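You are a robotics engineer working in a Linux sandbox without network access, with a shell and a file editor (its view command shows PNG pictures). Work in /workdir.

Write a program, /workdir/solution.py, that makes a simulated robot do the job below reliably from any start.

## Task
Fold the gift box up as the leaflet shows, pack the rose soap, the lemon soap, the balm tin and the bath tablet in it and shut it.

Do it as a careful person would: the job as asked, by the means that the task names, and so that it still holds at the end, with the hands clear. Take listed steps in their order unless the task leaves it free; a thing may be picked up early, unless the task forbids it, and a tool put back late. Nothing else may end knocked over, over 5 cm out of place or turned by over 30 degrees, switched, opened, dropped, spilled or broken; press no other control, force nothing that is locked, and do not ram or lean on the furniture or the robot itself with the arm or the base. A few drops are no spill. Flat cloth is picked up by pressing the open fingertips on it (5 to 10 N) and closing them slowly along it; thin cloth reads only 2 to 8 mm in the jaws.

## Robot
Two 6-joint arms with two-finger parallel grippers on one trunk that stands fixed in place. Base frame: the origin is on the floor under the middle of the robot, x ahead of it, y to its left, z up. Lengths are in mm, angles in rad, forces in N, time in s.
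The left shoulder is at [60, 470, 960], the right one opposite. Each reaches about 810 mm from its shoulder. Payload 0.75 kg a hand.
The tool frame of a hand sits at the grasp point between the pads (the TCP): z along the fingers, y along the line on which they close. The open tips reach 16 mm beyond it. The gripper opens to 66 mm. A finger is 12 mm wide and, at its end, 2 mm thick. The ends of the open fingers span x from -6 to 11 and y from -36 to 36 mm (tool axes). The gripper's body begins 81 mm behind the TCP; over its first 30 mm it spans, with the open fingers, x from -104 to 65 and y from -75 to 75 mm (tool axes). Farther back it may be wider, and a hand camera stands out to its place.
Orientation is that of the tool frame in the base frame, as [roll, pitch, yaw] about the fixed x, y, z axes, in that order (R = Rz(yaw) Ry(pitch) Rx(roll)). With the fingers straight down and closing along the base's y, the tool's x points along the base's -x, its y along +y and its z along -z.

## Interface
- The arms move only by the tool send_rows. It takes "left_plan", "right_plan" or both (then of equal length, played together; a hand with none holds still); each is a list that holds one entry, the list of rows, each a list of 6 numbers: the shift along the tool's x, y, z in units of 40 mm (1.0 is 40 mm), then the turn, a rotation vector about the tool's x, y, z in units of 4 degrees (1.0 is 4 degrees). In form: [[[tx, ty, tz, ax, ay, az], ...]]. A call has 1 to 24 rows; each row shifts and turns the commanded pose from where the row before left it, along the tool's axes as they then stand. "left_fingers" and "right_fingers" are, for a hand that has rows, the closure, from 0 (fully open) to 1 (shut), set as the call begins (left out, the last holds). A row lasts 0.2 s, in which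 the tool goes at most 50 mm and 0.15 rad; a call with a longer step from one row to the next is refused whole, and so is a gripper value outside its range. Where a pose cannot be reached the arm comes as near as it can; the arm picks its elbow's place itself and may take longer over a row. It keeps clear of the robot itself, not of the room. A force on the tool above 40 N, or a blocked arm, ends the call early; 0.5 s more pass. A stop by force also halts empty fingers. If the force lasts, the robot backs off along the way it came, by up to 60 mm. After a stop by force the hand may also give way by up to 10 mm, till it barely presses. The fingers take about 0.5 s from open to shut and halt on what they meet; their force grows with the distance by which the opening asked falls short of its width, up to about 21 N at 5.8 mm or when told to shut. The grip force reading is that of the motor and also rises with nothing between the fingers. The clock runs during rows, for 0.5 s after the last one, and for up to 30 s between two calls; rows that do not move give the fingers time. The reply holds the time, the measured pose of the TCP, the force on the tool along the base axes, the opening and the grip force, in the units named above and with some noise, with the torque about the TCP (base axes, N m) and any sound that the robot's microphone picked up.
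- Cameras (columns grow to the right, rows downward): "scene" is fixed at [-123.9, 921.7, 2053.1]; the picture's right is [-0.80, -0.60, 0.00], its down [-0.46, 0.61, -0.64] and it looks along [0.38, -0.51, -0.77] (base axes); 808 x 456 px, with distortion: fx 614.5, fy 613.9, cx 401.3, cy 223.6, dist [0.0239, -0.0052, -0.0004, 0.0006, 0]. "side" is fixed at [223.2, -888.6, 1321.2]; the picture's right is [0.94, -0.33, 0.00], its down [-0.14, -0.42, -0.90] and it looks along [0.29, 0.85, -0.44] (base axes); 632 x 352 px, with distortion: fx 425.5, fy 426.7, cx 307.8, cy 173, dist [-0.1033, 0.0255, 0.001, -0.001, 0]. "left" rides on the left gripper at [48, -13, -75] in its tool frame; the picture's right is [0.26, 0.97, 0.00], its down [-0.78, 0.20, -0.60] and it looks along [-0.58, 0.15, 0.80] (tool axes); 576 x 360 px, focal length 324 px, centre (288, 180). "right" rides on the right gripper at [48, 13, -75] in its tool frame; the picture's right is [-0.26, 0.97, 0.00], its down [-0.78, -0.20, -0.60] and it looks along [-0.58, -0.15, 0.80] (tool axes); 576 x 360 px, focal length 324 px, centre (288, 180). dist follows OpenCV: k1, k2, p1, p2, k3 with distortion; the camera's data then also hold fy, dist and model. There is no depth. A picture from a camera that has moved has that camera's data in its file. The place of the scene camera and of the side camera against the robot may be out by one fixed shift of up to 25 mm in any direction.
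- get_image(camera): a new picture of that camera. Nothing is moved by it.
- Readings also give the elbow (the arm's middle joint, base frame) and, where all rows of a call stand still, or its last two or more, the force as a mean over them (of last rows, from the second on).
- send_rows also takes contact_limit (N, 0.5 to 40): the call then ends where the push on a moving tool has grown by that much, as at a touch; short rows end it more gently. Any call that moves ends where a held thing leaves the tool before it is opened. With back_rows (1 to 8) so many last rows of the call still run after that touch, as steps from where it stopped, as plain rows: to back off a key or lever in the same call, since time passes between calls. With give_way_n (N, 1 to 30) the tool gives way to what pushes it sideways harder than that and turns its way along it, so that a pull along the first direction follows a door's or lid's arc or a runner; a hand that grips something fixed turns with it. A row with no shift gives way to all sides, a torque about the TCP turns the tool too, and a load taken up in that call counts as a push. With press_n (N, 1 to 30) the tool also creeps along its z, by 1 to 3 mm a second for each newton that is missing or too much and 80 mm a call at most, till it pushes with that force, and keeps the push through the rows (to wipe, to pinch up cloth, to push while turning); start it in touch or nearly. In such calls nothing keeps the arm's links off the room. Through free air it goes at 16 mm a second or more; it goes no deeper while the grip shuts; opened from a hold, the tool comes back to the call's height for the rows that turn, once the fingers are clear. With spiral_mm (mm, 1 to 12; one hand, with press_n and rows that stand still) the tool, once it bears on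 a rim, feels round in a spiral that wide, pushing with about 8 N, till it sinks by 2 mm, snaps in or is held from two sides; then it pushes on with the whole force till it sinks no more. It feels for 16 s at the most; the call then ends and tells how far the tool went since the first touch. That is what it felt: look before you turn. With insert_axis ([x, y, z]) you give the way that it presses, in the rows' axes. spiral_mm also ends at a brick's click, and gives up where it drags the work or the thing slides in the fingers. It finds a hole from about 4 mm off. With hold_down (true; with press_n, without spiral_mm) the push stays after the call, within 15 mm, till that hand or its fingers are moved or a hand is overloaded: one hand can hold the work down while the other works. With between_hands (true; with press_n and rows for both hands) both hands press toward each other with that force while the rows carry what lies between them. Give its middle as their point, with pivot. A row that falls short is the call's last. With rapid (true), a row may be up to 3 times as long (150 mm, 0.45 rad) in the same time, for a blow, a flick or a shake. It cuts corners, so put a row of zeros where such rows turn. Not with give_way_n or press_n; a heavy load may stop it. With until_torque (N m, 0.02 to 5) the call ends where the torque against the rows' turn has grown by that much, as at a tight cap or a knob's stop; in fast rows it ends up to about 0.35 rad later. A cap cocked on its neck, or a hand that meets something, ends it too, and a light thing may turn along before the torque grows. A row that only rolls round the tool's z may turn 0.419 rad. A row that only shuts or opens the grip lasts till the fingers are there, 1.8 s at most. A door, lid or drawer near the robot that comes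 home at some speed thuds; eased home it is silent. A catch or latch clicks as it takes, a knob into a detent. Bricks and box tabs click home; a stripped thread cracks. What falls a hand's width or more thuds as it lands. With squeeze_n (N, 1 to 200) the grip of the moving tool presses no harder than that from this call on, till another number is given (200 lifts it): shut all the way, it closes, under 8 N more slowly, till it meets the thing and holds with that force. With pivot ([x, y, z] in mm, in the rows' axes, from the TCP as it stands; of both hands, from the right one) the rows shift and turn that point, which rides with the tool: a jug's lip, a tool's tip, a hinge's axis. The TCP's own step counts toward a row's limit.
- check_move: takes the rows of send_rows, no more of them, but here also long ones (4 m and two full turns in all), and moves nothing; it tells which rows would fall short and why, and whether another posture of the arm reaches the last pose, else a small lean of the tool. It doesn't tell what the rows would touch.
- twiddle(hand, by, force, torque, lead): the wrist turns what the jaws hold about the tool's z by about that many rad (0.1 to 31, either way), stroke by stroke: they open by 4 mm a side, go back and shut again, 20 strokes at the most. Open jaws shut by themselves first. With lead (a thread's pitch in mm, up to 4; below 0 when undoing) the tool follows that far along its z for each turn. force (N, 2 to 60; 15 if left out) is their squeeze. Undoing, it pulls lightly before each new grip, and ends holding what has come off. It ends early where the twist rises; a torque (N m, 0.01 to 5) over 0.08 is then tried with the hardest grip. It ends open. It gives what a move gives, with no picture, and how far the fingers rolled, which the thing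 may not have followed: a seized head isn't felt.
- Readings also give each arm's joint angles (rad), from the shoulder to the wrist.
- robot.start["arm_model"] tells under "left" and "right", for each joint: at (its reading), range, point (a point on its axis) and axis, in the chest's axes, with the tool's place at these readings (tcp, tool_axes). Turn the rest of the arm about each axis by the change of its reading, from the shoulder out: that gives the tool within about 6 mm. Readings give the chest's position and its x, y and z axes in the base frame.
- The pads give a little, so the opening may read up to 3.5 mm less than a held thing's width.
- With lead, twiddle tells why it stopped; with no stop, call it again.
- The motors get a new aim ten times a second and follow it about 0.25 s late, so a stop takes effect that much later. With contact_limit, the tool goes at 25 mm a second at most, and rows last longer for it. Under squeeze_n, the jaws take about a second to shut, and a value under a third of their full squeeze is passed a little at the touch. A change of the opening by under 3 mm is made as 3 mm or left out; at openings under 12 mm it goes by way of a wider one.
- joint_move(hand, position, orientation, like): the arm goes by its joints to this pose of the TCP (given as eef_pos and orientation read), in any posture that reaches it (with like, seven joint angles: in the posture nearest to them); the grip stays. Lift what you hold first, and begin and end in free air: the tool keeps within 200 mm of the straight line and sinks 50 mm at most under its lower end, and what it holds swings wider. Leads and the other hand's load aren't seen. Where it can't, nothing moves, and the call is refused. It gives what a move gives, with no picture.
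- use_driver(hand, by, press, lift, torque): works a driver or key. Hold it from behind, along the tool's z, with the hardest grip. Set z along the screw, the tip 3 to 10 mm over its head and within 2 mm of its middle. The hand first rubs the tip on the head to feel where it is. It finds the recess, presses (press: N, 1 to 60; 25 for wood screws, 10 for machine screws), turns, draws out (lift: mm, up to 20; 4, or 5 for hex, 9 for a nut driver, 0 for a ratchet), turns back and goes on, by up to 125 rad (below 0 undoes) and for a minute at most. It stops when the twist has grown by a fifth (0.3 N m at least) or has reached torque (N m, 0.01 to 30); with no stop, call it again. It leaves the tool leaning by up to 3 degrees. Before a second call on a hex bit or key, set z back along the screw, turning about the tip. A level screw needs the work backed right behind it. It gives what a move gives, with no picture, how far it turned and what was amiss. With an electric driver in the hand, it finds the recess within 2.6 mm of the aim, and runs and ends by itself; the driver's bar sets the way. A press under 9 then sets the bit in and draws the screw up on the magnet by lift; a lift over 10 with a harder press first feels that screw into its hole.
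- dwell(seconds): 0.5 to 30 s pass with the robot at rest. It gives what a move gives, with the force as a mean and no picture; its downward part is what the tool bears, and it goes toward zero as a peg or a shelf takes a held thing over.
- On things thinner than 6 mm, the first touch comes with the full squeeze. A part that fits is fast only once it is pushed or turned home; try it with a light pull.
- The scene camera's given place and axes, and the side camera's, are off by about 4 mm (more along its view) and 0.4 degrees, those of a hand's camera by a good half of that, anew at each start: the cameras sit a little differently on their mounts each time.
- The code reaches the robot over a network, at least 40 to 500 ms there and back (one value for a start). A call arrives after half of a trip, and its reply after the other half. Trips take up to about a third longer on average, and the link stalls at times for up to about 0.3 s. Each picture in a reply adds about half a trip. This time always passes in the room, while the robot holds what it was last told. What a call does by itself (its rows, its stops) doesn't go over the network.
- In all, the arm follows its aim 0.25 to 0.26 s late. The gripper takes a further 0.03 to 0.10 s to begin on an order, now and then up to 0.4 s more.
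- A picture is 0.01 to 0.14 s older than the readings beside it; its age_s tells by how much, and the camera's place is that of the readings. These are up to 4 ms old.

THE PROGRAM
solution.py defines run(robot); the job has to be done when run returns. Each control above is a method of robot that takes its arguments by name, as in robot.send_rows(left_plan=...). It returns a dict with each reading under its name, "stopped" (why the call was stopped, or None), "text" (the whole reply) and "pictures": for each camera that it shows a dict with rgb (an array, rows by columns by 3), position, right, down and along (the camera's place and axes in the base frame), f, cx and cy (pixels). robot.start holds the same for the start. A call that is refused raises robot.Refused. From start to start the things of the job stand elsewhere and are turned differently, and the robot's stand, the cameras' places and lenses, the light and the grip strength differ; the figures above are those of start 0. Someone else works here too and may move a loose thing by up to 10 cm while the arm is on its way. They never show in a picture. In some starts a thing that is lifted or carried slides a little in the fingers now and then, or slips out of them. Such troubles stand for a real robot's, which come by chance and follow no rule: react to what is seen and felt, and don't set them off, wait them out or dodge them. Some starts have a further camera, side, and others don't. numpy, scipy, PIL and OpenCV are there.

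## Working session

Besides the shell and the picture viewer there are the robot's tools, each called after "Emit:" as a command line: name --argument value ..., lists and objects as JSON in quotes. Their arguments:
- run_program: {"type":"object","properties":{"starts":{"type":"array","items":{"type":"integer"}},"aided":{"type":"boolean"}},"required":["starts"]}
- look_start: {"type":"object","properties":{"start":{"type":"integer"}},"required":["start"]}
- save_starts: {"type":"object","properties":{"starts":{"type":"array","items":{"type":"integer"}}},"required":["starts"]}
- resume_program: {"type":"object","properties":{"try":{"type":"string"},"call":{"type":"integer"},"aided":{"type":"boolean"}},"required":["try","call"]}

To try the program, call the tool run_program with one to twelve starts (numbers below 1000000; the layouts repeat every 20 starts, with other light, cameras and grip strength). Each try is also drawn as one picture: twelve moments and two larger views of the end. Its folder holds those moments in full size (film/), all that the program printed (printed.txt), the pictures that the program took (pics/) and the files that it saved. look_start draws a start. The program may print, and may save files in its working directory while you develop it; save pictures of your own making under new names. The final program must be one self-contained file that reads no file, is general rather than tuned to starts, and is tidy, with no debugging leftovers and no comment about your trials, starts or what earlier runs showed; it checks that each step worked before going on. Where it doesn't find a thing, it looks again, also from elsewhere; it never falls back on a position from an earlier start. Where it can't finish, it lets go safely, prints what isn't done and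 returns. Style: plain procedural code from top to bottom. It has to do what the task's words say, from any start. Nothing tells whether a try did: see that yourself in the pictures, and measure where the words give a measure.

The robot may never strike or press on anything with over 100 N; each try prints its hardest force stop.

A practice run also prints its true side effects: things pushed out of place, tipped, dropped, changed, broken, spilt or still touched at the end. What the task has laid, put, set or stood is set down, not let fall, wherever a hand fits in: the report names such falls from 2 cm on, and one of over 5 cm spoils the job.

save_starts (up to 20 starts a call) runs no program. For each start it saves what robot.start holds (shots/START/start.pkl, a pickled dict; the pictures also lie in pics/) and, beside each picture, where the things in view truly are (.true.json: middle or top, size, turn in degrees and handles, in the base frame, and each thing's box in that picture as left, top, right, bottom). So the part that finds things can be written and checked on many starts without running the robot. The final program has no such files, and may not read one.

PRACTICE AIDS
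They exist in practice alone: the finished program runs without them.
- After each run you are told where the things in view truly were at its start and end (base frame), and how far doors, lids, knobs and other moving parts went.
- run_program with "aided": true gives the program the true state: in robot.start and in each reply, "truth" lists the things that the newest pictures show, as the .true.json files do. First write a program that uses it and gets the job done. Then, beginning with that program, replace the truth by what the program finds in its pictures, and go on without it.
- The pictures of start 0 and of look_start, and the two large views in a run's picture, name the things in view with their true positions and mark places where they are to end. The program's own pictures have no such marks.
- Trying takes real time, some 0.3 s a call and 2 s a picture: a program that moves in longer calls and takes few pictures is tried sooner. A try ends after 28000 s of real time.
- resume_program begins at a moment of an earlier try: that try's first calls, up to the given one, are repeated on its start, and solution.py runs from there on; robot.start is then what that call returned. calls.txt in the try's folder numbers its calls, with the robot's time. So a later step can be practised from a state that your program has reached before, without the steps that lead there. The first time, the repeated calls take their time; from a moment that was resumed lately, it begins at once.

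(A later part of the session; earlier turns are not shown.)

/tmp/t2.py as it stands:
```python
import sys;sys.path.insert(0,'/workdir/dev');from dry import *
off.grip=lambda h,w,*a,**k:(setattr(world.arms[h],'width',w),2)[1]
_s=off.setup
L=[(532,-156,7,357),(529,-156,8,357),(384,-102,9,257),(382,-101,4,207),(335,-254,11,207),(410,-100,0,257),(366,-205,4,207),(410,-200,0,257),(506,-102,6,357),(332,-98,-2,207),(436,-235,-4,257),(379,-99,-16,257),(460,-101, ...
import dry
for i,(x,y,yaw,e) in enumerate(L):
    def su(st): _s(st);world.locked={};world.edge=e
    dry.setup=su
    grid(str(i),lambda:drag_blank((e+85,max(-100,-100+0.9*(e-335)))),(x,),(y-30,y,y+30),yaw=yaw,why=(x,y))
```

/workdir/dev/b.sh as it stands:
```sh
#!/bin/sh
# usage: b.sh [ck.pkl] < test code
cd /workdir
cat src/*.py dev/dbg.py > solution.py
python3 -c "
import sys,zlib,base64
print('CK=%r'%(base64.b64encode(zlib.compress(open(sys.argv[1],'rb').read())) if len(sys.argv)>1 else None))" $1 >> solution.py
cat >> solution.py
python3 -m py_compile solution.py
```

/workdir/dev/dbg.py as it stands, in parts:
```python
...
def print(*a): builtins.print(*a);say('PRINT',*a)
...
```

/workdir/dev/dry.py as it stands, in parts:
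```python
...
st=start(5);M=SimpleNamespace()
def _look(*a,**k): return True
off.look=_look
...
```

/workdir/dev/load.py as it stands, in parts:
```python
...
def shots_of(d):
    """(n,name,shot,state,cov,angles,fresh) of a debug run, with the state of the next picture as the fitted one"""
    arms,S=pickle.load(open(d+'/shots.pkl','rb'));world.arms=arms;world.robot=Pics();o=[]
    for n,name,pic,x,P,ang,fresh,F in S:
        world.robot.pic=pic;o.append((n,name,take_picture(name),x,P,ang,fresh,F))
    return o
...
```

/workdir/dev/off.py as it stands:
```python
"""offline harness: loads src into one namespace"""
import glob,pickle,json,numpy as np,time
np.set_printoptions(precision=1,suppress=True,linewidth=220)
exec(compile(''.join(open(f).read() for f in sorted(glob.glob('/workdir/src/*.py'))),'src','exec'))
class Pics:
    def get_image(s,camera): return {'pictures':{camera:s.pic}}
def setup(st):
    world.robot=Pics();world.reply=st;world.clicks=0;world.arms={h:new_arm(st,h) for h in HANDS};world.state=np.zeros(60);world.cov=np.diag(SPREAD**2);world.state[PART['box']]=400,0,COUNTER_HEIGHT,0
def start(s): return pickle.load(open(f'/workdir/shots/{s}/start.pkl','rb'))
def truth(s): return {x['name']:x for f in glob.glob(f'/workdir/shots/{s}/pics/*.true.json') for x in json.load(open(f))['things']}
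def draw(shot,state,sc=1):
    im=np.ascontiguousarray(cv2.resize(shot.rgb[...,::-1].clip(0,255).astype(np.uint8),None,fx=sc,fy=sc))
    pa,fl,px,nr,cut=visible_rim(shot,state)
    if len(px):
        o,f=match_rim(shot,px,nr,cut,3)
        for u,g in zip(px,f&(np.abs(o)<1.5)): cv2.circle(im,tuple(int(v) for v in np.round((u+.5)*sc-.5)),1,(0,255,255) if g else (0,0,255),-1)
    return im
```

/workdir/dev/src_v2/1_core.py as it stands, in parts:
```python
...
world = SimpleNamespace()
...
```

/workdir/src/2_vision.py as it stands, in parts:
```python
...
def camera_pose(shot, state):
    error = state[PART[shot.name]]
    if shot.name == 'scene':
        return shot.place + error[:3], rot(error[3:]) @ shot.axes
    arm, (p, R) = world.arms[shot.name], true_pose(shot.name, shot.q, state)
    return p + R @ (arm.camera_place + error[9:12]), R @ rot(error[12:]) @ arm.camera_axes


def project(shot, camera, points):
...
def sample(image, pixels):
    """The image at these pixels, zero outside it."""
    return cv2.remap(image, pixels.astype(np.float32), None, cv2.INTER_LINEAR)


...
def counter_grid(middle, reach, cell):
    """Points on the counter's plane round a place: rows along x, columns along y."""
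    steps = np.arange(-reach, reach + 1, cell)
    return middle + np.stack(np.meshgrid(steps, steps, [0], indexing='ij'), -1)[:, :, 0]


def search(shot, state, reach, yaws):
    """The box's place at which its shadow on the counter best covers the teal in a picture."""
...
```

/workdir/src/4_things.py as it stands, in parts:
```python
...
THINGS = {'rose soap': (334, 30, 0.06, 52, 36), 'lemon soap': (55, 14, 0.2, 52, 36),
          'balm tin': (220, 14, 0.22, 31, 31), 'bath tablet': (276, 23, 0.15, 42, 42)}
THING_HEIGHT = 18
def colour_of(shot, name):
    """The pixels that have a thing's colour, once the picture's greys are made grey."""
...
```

```bash
cd /workdir && cat dev/load.py dev/dbg.py && cat > /tmp/t6.py <<'E'
import sys;sys.path.insert(0,'/workdir/dev');from load import *
import off
S=shots_of('runs/103_start37');world.edge=257
def spot2(shot, name, middle, reach):
    (length, width), coloured, cell = THINGS[name][3:], colour_of(shot, name), 1 if reach < 200 else 2
    grid = counter_grid(middle, reach, cell)
    mask = sample(coloured, project(shot, shot.camera, grid + THING_HEIGHT * Z)) > 0.5
    if name != 'balm tin':
        mask &= sample(coloured, project(shot, shot.camera, grid + Z)) > 0.5
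    mask = cv2.morphologyEx(np.uint8(mask), cv2.MORPH_OPEN, np.ones((3, 3)))
    mask = cv2.morphologyEx(mask, cv2.MORPH_CLOSE, np.ones((1 + 12 // cell,) * 2))
    o=[]
    for contour in cv2.findContours(mask, cv2.RETR_EXTERNAL, cv2.CHAIN_APPROX_NONE)[0]:
        points = grid[contour[:, 0, 1], contour[:, 0, 0], :2].astype(np.float32)
        centre, (a, b), heading = cv2.minAreaRect(points)
        area = cv2.contourArea(cv2.convexHull(points)) / (length * width * (0.95 if length > width else 0.785))
        misfit = abs(max(a, b) / length - 1) + abs(min(a, b) / width - 1) + abs(area - 1) / 2
        if misfit<1.2:o.append((np.round(centre).tolist(),round(max(a,b)),round(min(a,b)),round(area,2),round(misfit,2)))
    return o
for n,name,sh,x,*_ in S:
    if 28<n<40 or 62<n<72:
        world.state=x;sh.camera=camera_pose(sh,x)
        print(n,name)
        for t in THINGS: print('   ',t,spot2(sh,t,np.array([387,150,x[44]]),400))
E
python3 /tmp/t6.py
```

```text
import sys;sys.path.insert(0,'/workdir/dev');from off import *
def shots_of(d):
    """(n,name,shot,state,cov,angles,fresh) of a debug run, with the state of the next picture as the fitted one"""
    arms,S=pickle.load(open(d+'/shots.pkl','rb'));world.arms=arms;world.robot=Pics();o=[]
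    for n,name,pic,x,P,ang,fresh,F in S:
        world.robot.pic=pic;o.append((n,name,take_picture(name),x,P,ang,fresh,F))
    return o
def old_cal(s):
    st=start(s%20);L=pickle.load(open(f'/workdir/runs/075_start{s}/log.pkl','rb'));st=dict(L[0][1],pictures={h:dict(json.load(open(glob.glob(f'/workdir/runs/075_start{s}/pics/*{h}.json')[0]))) for h in HANDS})
    for h in HANDS:
        x=[x for x in L if x[0]=='pic' and x[1]==h][0];st['pictures'][h]=x[2];st.update({k:v for k,v in x[3].items() if k.startswith(h)})
    setup(st);b=L[0][2];world.state[42:46]=*b['centre'][:2],838,b['yaw']%360-180;world.cov[42:46,42:46]=np.eye(4)*.2;shots=[]
    for h in HANDS:
        for k,x in enumerate([x for x in L if x[0]=='pic' and x[1]==h]):
            world.robot.pic=x[2];sh=look(h,reach=60 if k==0 else 25 if k<3 else 8)
            if sh: shots.append(sh)
    for sh in shots: sh.camera=camera_pose(sh,world.state)
    return shots,world.state.copy()
# ======== development only
import pickle,zlib,base64,builtins,traceback
np.set_printoptions(precision=1,suppress=True,linewidth=200)
_f=open('out.txt','w');D=SimpleNamespace(n=0,ang={},say=1,box=None,things={},loads=[],shots=[],res=None,pend='')
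def say(*a): builtins.print(*a,file=_f,flush=True)
def print(*a): builtins.print(*a);say('PRINT',*a)
SIM={'front wall':'front','wall top':'top','inner wall':'inner','back wall':'back','lid':'lid','lid flap':'flap','left side':'far','right side':'near','left front ear':'far front ear','right front ear':'near front ear','left back ear':'far back ear','right back ear':'near back ear','left lid wing':'far wing','right lid wing':'near wing'}
def short(n): return n if ' ' not in n else ''.join(w[0] for w in n.split())
def note(r):
    D.fresh={}
    for x in r.get('truth') or []:
        D.things[x['name']]=x
        if x['name']=='gift box':
            b=(*x['centre'][:2],x['yaw']%360-180,x['tilt'])
            if D.box is None or np.abs(np.array(b)-D.box).max()>1.5: D.box=b;D.pend+=' box(%.0f,%.0f y%.0f t%.0f)'%b
        elif x['name'][9:] in SIM and 'now' in x:
            n=SIM[x['name'][9:]];D.fresh[n]=x['now']
            if abs(x['now']-D.ang.get(n,0))>1.5: D.ang[n]=x['now'];D.pend+=f" {short(n)}={x['now']:.0f}"
def pend(): s=D.pend;D.pend='';return s
class Spy:
    def __init__(s,robot): s.r=robot;s.start=robot.start;s.Refused=robot.Refused
    def __getattr__(s,k):
        def call(**a):
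            D.n+=1;r=getattr(s.r,k)(**a);note(r)
            if k=='get_image': D.pic=r['pictures'][a['camera']]
            else:
                ex=[l for l in r['text'].split('\n') if l.strip() and ('reach' in l or not l.startswith(('left','right','time','chest','truth')))]
                ex=[l for l in ex if not l.startswith('stops so far')]
                if ex: D.pend+=' !!'+' '.join(ex)[:160]
            return r
        return call
_move,_look,_grip,_fit,_take=move,look,grip,fit,take_picture
def move(hand,stops,finger=0,width=None,step=25,*a,**k):
    try: _move(hand,stops,finger,width,step,*a,**k)
    finally:
        for h in HANDS:
            arm=world.arms[h];r=world.reply;q=inverse(arm,*read_pose(r,h))[0];p,_,pts,ax=forward(arm,q)
            D.loads.append((h,q,inverse(arm,*arm.sent)[0],-(np.sum(np.cross(p-pts,r[h+'_wrist_force'])*ax,1)/1000+ax@r[h+'_torque']),arm.force,arm.drift,r[h+'_wrist_force']))
        w=in_box(stops[-1][0]);e=felt_tip(hand,finger)-w
        if D.say and (step<20 or D.pend or np.abs(e).max()>6): say(f"{D.n} {hand[0]}{w.round().astype(int).tolist()} e{e.round().astype(int).tolist()} o{world.reply[hand+'_opening']:.0f}".replace(', ',' ')+pend())
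def grip(hand,width,*a,**k):
    r=_grip(hand,width,*a,**k)
    if D.say: say(f'{D.n} grip {hand[0]} {width:.0f}->{r:.1f}'+pend())
    return r
def fit(*a,**k):
    r=_fit(*a,**k);D.res.append(r) if D.res is not None else 0;return r
def take_picture(name):
    D.shot=_take(name);D.shots.append((D.n,name,D.pic,world.state.copy(),world.cov.copy(),dict(D.ang),dict(D.fresh),world.arms[name].force if name in HANDS else NONE));return D.shot
def overlay(shot,state):
    im=np.ascontiguousarray(shot.rgb[...,::-1].clip(0,255).astype(np.uint8));pa,fl,px,nr,cut=visible_rim(shot,state)
    if len(px):
        o,f=match_rim(shot,px,nr,cut,3)
        for u,g in zip(px,f&(np.abs(o)<1.5)): cv2.circle(im,tuple(int(v) for v in np.round(u)),1,(0,255,255) if g else (0,0,255),-1)
    return im
def look(name,*a,**k):
    D.res=[];b=world.state[PART['box']].copy();s=_look(name,*a,**k);r=max(D.res,key=lambda r:r.score)
    d=' '.join(f'{short(n)}={angle(n):.0f}/{v:.0f}' for n,v in D.fresh.items() if abs(angle(n)-v)>3.5)
    say(f"{D.n} LOOK {name} {'' if s else 'FAILED '}n{len(D.res)} hits{r.hits} {r.share:.2f} m{r.misfit:.2f} s{sorted(round(x.score) for x in D.res)[::-1][:3]} {world.state[PART['box']]} {d}"+pend())
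    cv2.imwrite(f'ov_{D.n:03d}.jpg',overlay(D.shot,world.state));D.res=None;return s
def peek(c='side'):
    c=c if c in world.robot.start['pictures'] or CK else 'scene'
    r=world.robot.get_image(camera=c);cv2.imwrite(f'ov_{D.n:03d}.jpg',np.asarray(r['pictures'][c]['rgb'])[...,::-1]);say(D.n,'peek'+pend())
def angles(): say('   ',' '.join(f'{short(k)}={v:.0f}({angle(k):.0f})' for k,v in D.ang.items()))
def checkpoint(name):
    say('== checkpoint',name,'call',D.n);pickle.dump(({k:v for k,v in vars(world).items() if k not in('robot','reply')},D.n,D.ang,D.box),open(f'ck_{name}.pkl','wb'))
_s=open('sum.txt','w');D.c=[];D.tries=3
def brief(*a): builtins.print(*a,file=_s,flush=True);say('##',*a)
def counted(name,tag):
    f=globals()[name]
    def g(*a,**k): D.c.append(tag);say('--',name,*[x for x in a if isinstance(x,(str,int))]);return f(*a,**k)
    globals()[name]=g
for _n,_t in dict(lift_lid='L',tilt_tray='t',bend_side='S',bend_ear='E',raise_front='R',roll_front='O',raise_back='B',twist_wing='T',crush_wing='C',twist_flap='F',pick='p',find_things='f',tuck_lid='U',press_lid='P').items(): counted(_n,_t)
_Failed=Failed
class Failed(_Failed):
    def __init__(s,m): super().__init__(m);D.c.append(f"<{D.n}:{m.replace('a hand was stopped (stopped in ','')[:55]}>");say('FAILED',m)
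_do=do;_run=run;_begin=begin
def do(place,step,arguments):
    D.c=[];n=D.n;r=_do(place,step,arguments,D.tries);k=[i for i,s in enumerate(STEPS) if s[2] is step and s[3]==arguments][0]
    brief(f"{k}@{D.n}:{''.join(D.c)}");checkpoint(str(k+1));return r
def rest_from(k,to=99):
    for name,*step in STEPS[k:to]:
        if do(*step): return
def final():
    a=D.ang;bad={short(k):round(v) for k,v in a.items() if abs(v-dict(top=83,inner=96).get(k,90))>3}
    brief('END t%d'%world.reply['time_s'],'back %.0f lid %.0f flap %.0f'%tuple(a.get(k,0) for k in('back','lid','flap')),bad)
def test(robot):
    _run(robot);final()
def run(robot):
    robot=Spy(robot);note(robot.start)
    try:
        if CK:
            w,D.n,D.ang,D.box=pickle.loads(zlib.decompress(base64.b64decode(CK)));vars(world).update(w);world.robot=robot;world.reply=robot.start
        test(robot)
    except Exception: brief(traceback.format_exc()[-900:]);peek('scene')
    pickle.dump(D.loads,open('loads.pkl','wb'))
    pickle.dump((vars(world).get('arms'),D.shots),open('shots.pkl','wb'))
def things():
    for n in THINGS: say('  ',n,world.things[n][0],world.things[n][1] and round(world.things[n][1]),D.things.get(n,{}).get('centre'),D.things.get(n,{}).get('yaw'))
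29 left
    rose soap [([446.0, 164.0], 50, 34, 0.8, 0.2)]
    lemon soap [([351.0, 79.0], 49, 34, 0.9, 0.15)]
    balm tin [([435.0, 89.0], 34, 32, 1.24, 0.25)]
    bath tablet [([372.0, 184.0], 40, 38, 0.88, 0.2)]
31 scene
    rose soap [([445.0, 180.0], 41, 22, 0.45, 0.87)]
    lemon soap [([348.0, 78.0], 47, 33, 0.78, 0.29)]
    balm tin []
    bath tablet [([371.0, 175.0], 32, 18, 0.34, 1.14)]
33 left
    rose soap [([449.0, 166.0], 52, 36, 0.98, 0.01)]
    lemon soap []
    balm tin [([438.0, 89.0], 34, 34, 1.26, 0.32)]
    bath tablet [([374.0, 185.0], 38, 38, 0.87, 0.26)]
35 left
    rose soap [([443.0, 156.0], 35, 34, 0.63, 0.56)]
    lemon soap [([348.0, 77.0], 49, 35, 0.75, 0.22)]
    balm tin [([432.0, 88.0], 34, 32, 1.2, 0.23)]
    bath tablet []
37 left
    rose soap []
    lemon soap []
    balm tin []
    bath tablet []
39 scene
    rose soap [([444.0, 178.0], 39, 22, 0.42, 0.93)]
    lemon soap [([348.0, 78.0], 47, 33, 0.8, 0.28)]
    balm tin []
    bath tablet []
64 right
    rose soap []
    lemon soap [([350.0, 68.0], 33, 25, 0.45, 0.93)]
    balm tin []
    bath tablet []
66 scene
    rose soap [([445.0, 176.0], 38, 26, 0.45, 0.82)]
    lemon soap [([348.0, 78.0], 48, 33, 0.79, 0.28)]
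    balm tin []
    bath tablet [([370.0, 174.0], 35, 17, 0.34, 1.09)]
68 left
    rose soap [([445.0, 166.0], 51, 35, 0.85, 0.11), ([215.0, -42.0], 56, 20, 0.44, 0.8)]
    lemon soap [([350.0, 81.0], 49, 34, 0.9, 0.16)]
    balm tin [([434.0, 89.0], 34, 34, 1.26, 0.32)]
    bath tablet [([370.0, 185.0], 38, 38, 0.86, 0.26)]
70 left
    rose soap [([445.0, 166.0], 49, 34, 0.76, 0.23)]
    lemon soap [([351.0, 81.0], 47, 34, 0.84, 0.23)]
    balm tin [([434.0, 89.0], 34, 33, 1.19, 0.26)]
    bath tablet [([371.0, 185.0], 40, 38, 0.88, 0.21)]
```

```bash
cd /workdir && cat > /tmp/t7.py <<'E'
import sys;sys.path.insert(0,'/workdir/dev');from load import *
import off,glob,collections
def spot2(shot, name, middle, reach):
    (length, width), coloured, cell = THINGS[name][3:], colour_of(shot, name), 1 if reach < 200 else 2
    grid = counter_grid(middle, reach, cell)
    mask = sample(coloured, project(shot, shot.camera, grid + THING_HEIGHT * Z)) > 0.5
    if name != 'balm tin':
        mask &= sample(coloured, project(shot, shot.camera, grid + Z)) > 0.5
    mask = cv2.morphologyEx(np.uint8(mask), cv2.MORPH_OPEN, np.ones((3, 3)))
    mask = cv2.morphologyEx(mask, cv2.MORPH_CLOSE, np.ones((1 + 12 // cell,) * 2))
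    o=[]
    for contour in cv2.findContours(mask, cv2.RETR_EXTERNAL, cv2.CHAIN_APPROX_NONE)[0]:
        points = grid[contour[:, 0, 1], contour[:, 0, 0], :2].astype(np.float32)
        centre, (a, b), heading = cv2.minAreaRect(points)
        area = cv2.contourArea(cv2.convexHull(points)) / (length * width * (0.95 if length > width else 0.785))
        misfit = abs(max(a, b) / length - 1) + abs(min(a, b) / width - 1) + abs(area - 1) / 2
        if misfit<1.2:o.append((np.round(centre).tolist(),round(max(a,b),1),round(min(a,b),1),round(area,2),round(misfit,2)))
    return o
import re
for d in sorted(glob.glob('runs/10[123]_start*')):
    S=shots_of(d)
    txt=open(d+'/out.txt').read()
    n0=int(re.search(r'checkpoint 1 call (\d+)',txt).group(1))
    for n,name,sh,x,*_ in [s for s in S if s[0]<=n0 and s[1]=='left' and s[0]>26][:1]:
        world.state=x;sh.camera=camera_pose(sh,x)
        print(d[5:],n,' | '.join(' '.join('%.0fx%.0f a%.2f m%.2f'%o[1:] for o in spot2(sh,t,np.array([x[42],x[43]+280,x[44]]),400)) for t in THINGS))
E
python3 /tmp/t7.py
```

```text
101_start10 29 52x34 a0.87 m0.13 58x14 a0.38 m1.04 | 49x34 a0.90 m0.15 | 34x34 a1.23 m0.30 | 38x36 a0.86 m0.31
101_start16 29 54x36 a0.99 m0.05 | 48x32 a0.84 m0.27 | 34x32 a1.22 m0.24 | 40x38 a0.88 m0.20
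101_start9 29 42x35 a0.70 m0.35 | 49x35 a0.91 m0.14 | 34x34 a1.24 m0.31 | 38x38 a0.88 m0.25
102_start21 29 53x36 a1.00 m0.02 | 48x34 a0.87 m0.20 | 34x32 a1.24 m0.25 | 40x36 a0.87 m0.26
102_start23 29 43x34 a0.67 m0.40 | 48x32 a0.85 m0.26 | 34x32 a1.22 m0.24 | 38x36 a0.85 m0.31
102_start26 28 50x34 a0.91 m0.14 | 48x32 a0.82 m0.26 | 34x34 a1.26 m0.32 | 40x38 a0.88 m0.20
102_start38 29 52x34 a0.96 m0.08 | 50x34 a0.90 m0.14 | 34x32 a1.23 m0.24 | 40x38 a0.89 m0.20
103_start24 28 53x33 a0.77 m0.21 48x14 a0.30 m1.04 | 46x32 a0.81 m0.30 | 32x32 a1.19 m0.16 | 38x36 a0.83 m0.32
103_start28 29 52x35 a0.94 m0.06 | 51x34 a0.91 m0.13 | 34x34 a1.22 m0.30 | 40x36 a0.87 m0.25
103_start35 28 52x35 a0.93 m0.06 52x15 a0.34 m0.92 | 46x32 a0.81 m0.32 | 34x32 a1.20 m0.23 | 38x36 a0.86 m0.31
103_start37 29 51x36 a0.83 m0.11 | 50x34 a0.89 m0.16 | 34x32 a1.26 m0.26 | 38x38 a0.87 m0.25
```

```bash
cd /workdir && python3 - <<'E'
p='src/4_things.py';s=open(p).read()
s=s.replace("'balm tin': (220, 14, 0.22, 31, 31)","'balm tin': (220, 14, 0.22, 33, 33)")
s=s.replace("""    if name != 'balm tin':
        mask &= sample(coloured, project(shot, shot.camera, grid + Z)) > 0.5
""","""    if name != 'balm tin':  # the others are coloured down to the counter, and their rounded edges do not count
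        mask &= sample(coloured, project(shot, shot.camera, grid + Z)) > 0.5
        length, width = length - 2.5, width - 2.5
""")
open(p,'w').write(s)
p='dev/dry.py';s=open(p).read()
s=s.replace("def _look(*a,**k): return True","def _look(*a,**k): return SimpleNamespace(misfit=0)")
open(p,'w').write(s)
E
sed -i 's/^        mask &= sample(coloured, project(shot, shot.camera, grid + Z)) > 0.5$/&;length-=2.5;width-=2.5/' /tmp/t7.py && python3 /tmp/t7.py; python3 /tmp/t2.py 2>&1 | paste - - - | cut -c1-170; sed -n 1,110p src/5_fold.py
```

```text
101_start10 29 52x34 a0.98 m0.07 58x14 a0.43 m1.04 | 49x34 a1.01 m0.04 | 34x34 a1.09 m0.10 | 38x36 a0.97 m0.14
101_start16 29 54x36 a1.12 m0.23 | 48x32 a0.95 m0.10 | 34x32 a1.08 m0.10 | 40x38 a1.00 m0.05
101_start9 29 42x35 a0.79 m0.30 | 49x35 a1.02 m0.04 | 34x34 a1.09 m0.11 | 38x38 a0.99 m0.08
102_start21 29 53x36 a1.13 m0.20 | 48x34 a0.99 m0.05 | 34x32 a1.09 m0.11 | 40x36 a0.98 m0.11
102_start23 29 43x34 a0.76 m0.28 | 48x32 a0.96 m0.09 | 34x32 a1.07 m0.10 | 38x36 a0.96 m0.15
102_start26 28 50x34 a1.03 m0.04 | 48x32 a0.92 m0.10 | 34x34 a1.11 m0.12 | 40x38 a0.99 m0.05
102_start38 29 52x34 a1.08 m0.10 | 50x34 a1.02 m0.04 | 34x32 a1.09 m0.10 | 40x38 a1.00 m0.05
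103_start24 28 53x33 a0.86 m0.14 48x14 a0.34 m0.94 | 46x32 a0.91 m0.14 | 32x32 a1.05 m0.09 | 38x36 a0.94 m0.15
103_start28 29 52x35 a1.06 m0.14 | 51x34 a1.03 m0.05 | 34x34 a1.08 m0.10 | 40x36 a0.99 m0.11
103_start35 28 52x35 a1.04 m0.12 52x15 a0.39 m0.91 | 46x32 a0.91 m0.16 | 34x32 a1.06 m0.09 | 38x36 a0.97 m0.14
103_start37 29 51x36 a0.94 m0.13 | 50x34 a1.01 m0.01 | 34x32 a1.11 m0.12 | 38x38 a0.98 m0.08
0    y= (-186, -156, -126)	  x 532    8   10    0	    ('l', [6, 142, 28], [46, 54, 41, 0, 60, 0])
1    y= (-186, -156, -126)	  x 529    0    1    2	    ('l', [6, 142, 100], [47, 53, 28, 0, 73, 0])
2    y= (-132, -102, -72)	  x 384   41   40   40	    ('r', [-62, -188, 6], [-32, 1, 132, 3, 32, -8])
3    y= (-131, -101, -71)	  x 382   39   38   38	    ('r', [10, -196, 6], [-38, -6, 140, 6, 31, -16])
4    y= (-284, -254, -224)	  x 335    1    6   11	    ('l', [2, 140, 26], [67, 56, 35, 0, 74, 0])
5    y= (-130, -100, -70)	  x 410   29   40   40	    ('r', [-58, -195, 6], [-32, 1, 132, 3, 32, -8])
6    y= (-235, -205, -175)	  x 366    5    9   25	    ('l', [5, 140, 100], [61, 46, 39, 0, 79, 0])
7    y= (-230, -200, -170)	  x 410    3    6    9	    ('l', [6, 141, 26], [56, 56, 36, 0, 74, 0])
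8    y= (-132, -102, -72)	  x 506    7    9   21	    ('l', [7, 142, 100], [44, 47, 39, 0, 80, 0])
9    y= (-128, -98, -68)	  x 332   38   37   37	    ('r', [9, -194, 6], [-37, -6, 140, 2, 30, -6])
10    y= (-265, -235, -205)	  x 436    8    0    3	    ('l', [6, 143, 100], [55, 56, 26, 0, 69, 0])
11    y= (-129, -99, -69)	  x 379   23   38   40	    ('l', [9, 144, 100], [50, 33, 63, 0, 69, 0])
12    y= (-131, -101, -71)	  x 460    9   23   32	    ('l', [7, 142, 100], [46, 39, 52, 0, 73, 0])
13    y= (-179, -149, -119)	  x 388    7   23   38	    ('l', [7, 142, 100], [54, 39, 53, 0, 73, 0])
14    y= (-130, -100, -70)	  x 510    0    1   13	    ('l', [8, 143, 100], [43, 53, 27, 0, 85, 0])
15    y= (-286, -256, -226)	  x 483   -5    0    8	    ('l', [7, 142, 100], [52, 54, 25, 0, 80, 0])
16    y= (-130, -100, -70)	  x 483    8    9    9	    ('l', [10, 146, 27], [42, 54, 39, 0, 67, 0])
17    y= (-188, -158, -128)	  x 383    3    6   21	    ('l', [9, 144, 100], [53, 48, 35, 0, 81, 0])
18    y= (-83, -53, -23)	  x 397   40   40   40	    ('r', [-13, -244, 6], [-31, 1, 132, -2, 32, 6])
19    y= (-288, -258, -228)	  x 434    2    7    2	    ('l', [7, 145, 30], [55, 59, 37, 0, 44, 0])
# ---------------------------------------------------------------- holding and shifting the box

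def placed(panel, angles=None):
    """The rotation and shift that take a panel from the flat blank to its place in the box's frame, with some creases set anew."""
    state = world.state.copy()
    state[PART['box']] = 0
    for crease, degrees in (angles or {}).items():
        state[index(crease)] = degrees
    Rs, ts = panel_frames(state)
    return Rs[list(PANELS).index(panel)], ts[list(PANELS).index(panel)]


def low_corner(R):
    """From the middle of a fingertip's end to its lowest corner."""
    return R[:, 0] * np.interp(R[2, 0], (-0.05, 0.05), (11, -6))


def settle(hand):
    """Takes the place where the hand has got to as the place where it should be."""
    world.arms[hand].q = inverse(world.arms[hand], *read_pose(world.reply, hand))[0]


def hold_down(hand, place, R, force=22, width=50):
    """Presses the fingertips on the card, unless they already press."""
    if presses(hand):
        return
    make_way_for(hand)
    place = place - low_corner(R)
    travel(hand, at(place + 20 * Z, R), 100, width=width)
    move(hand, [at(place + 2 * Z, R), at(place - Z, R), at(place, R, -force * Z)], step=6)
    unsettle(4, 2)


def hold_base(hand):
    if hand == 'left':
        hold_down(hand, np.array([0, 23, 3]), aim(-90, 42))
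    else:
        hold_down(hand, np.array([0, -36, 3]), aim(90, 40), width=0)


def let_go(hand):
    if presses(hand):
        settle(hand)
        move(hand, [here(hand), here(hand, 8 * Z), here(hand, 70 * Z)], step=12)
        unsettle(5, 2)


def braced(hand, force, weight=22):
    """The stop at which the hand that holds the box down also meets a sideways force."""
    return [here(hand, force=-0.6 * force * (1, 1, 0) - weight * Z)]


def box_is_at(goal, slack):
    x, y, _, yaw = world.state[PART['box']]
    return np.all(np.abs(np.subtract((x, y), goal)) < slack) and abs(yaw) < np.max(slack) / 3


def riding(hand, pose):
    """Where a hand that presses on the box will be once the box has slid to a pose (x, y, z, yaw)."""
    (p, R, _), start = here(hand), world.state[PART['box']]
    return turn(Z, pose[3] - start[3]) @ (p - start[:3]) + pose[:3], R


def drag_blank(goal):
    """Slides the flat blank square onto a place under both hands' pressed fingertips, as far at a time as they reach."""
    for _ in range(6):
        if box_is_at(goal, (np.interp(world.edge, (215, 245), (8, 14)), 15)):
            return
        for hand, place in (('left', np.array([0, 150, 3])), ('right', np.array([0, -200, 3]))):
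            tools = [aim(heading_to(hand, place), tilt) for tilt in range(15, 46, 5)]
            hold_down(hand, place, next((R for R in tools if reachable(hand, at(place, R), 0.15)), tools[-1]), 9)
        start, *poses = np.linspace(world.state[PART['box']], np.r_[on_counter(*goal), 0], 16)
        poses = [start] + [pose for pose in poses if all(reachable(hand, riding(hand, pose), 0.08) for hand in HANDS)]
        paths = {}
        for hand in HANDS:
            way = riding(hand, poses[-1])[0] - here(hand)[0]
            pull = 6 * way / max(np.linalg.norm(way), 5)
            paths[hand] = [(*riding(hand, pose), pull - 9 * Z) for pose in poses] + [(*riding(hand, poses[-1]), -9 * Z)]
        move('right', paths['right'], brace=paths['left'])
        world.state[PART['box']] = poses[-1]
        for hand in HANDS:
            let_go(hand)
        unsettle(15, 4)
        observe('right', (-20, 0, 0), aim(heading_to('right', NONE), 10), 280)
    if not box_is_at(goal, 30):
        raise Failed('the flat box would not slide')


def take_wall():
    """Pinches the front wall once it is locked, else the near side. Returns the hand and its place and orientation."""
    if world.locked:
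        hand, place, R = 'left', np.array([0, 78.3, 22]), aim(-90, 8, -90)
    else:
        axes, shift = placed('near')
        hand, place, R = 'right', axes @ (-98, -35, 0) + shift, ear_pose(-1)
    make_way_for(hand)
    travel(hand, at(place - 45 * R[:, 2], R), 100, width=44)
    move(hand, [at(place, R)], step=15)
    if grip(hand, 0) < 0.8:
        raise Failed('the wall was missed')
    return hand, place, R


def leave_wall(hand, place, R):
    grip(hand, 44, 2)
    move(hand, [at(place - 60 * R[:, 2], R)])
    unsettle(8, 5)


def carry(goal, slack):
```

```bash
cd /workdir && sh dev/b.sh </dev/null && python3 -c "import ast;ast.parse(open('solution.py').read())"
```

```text
(no output)
```

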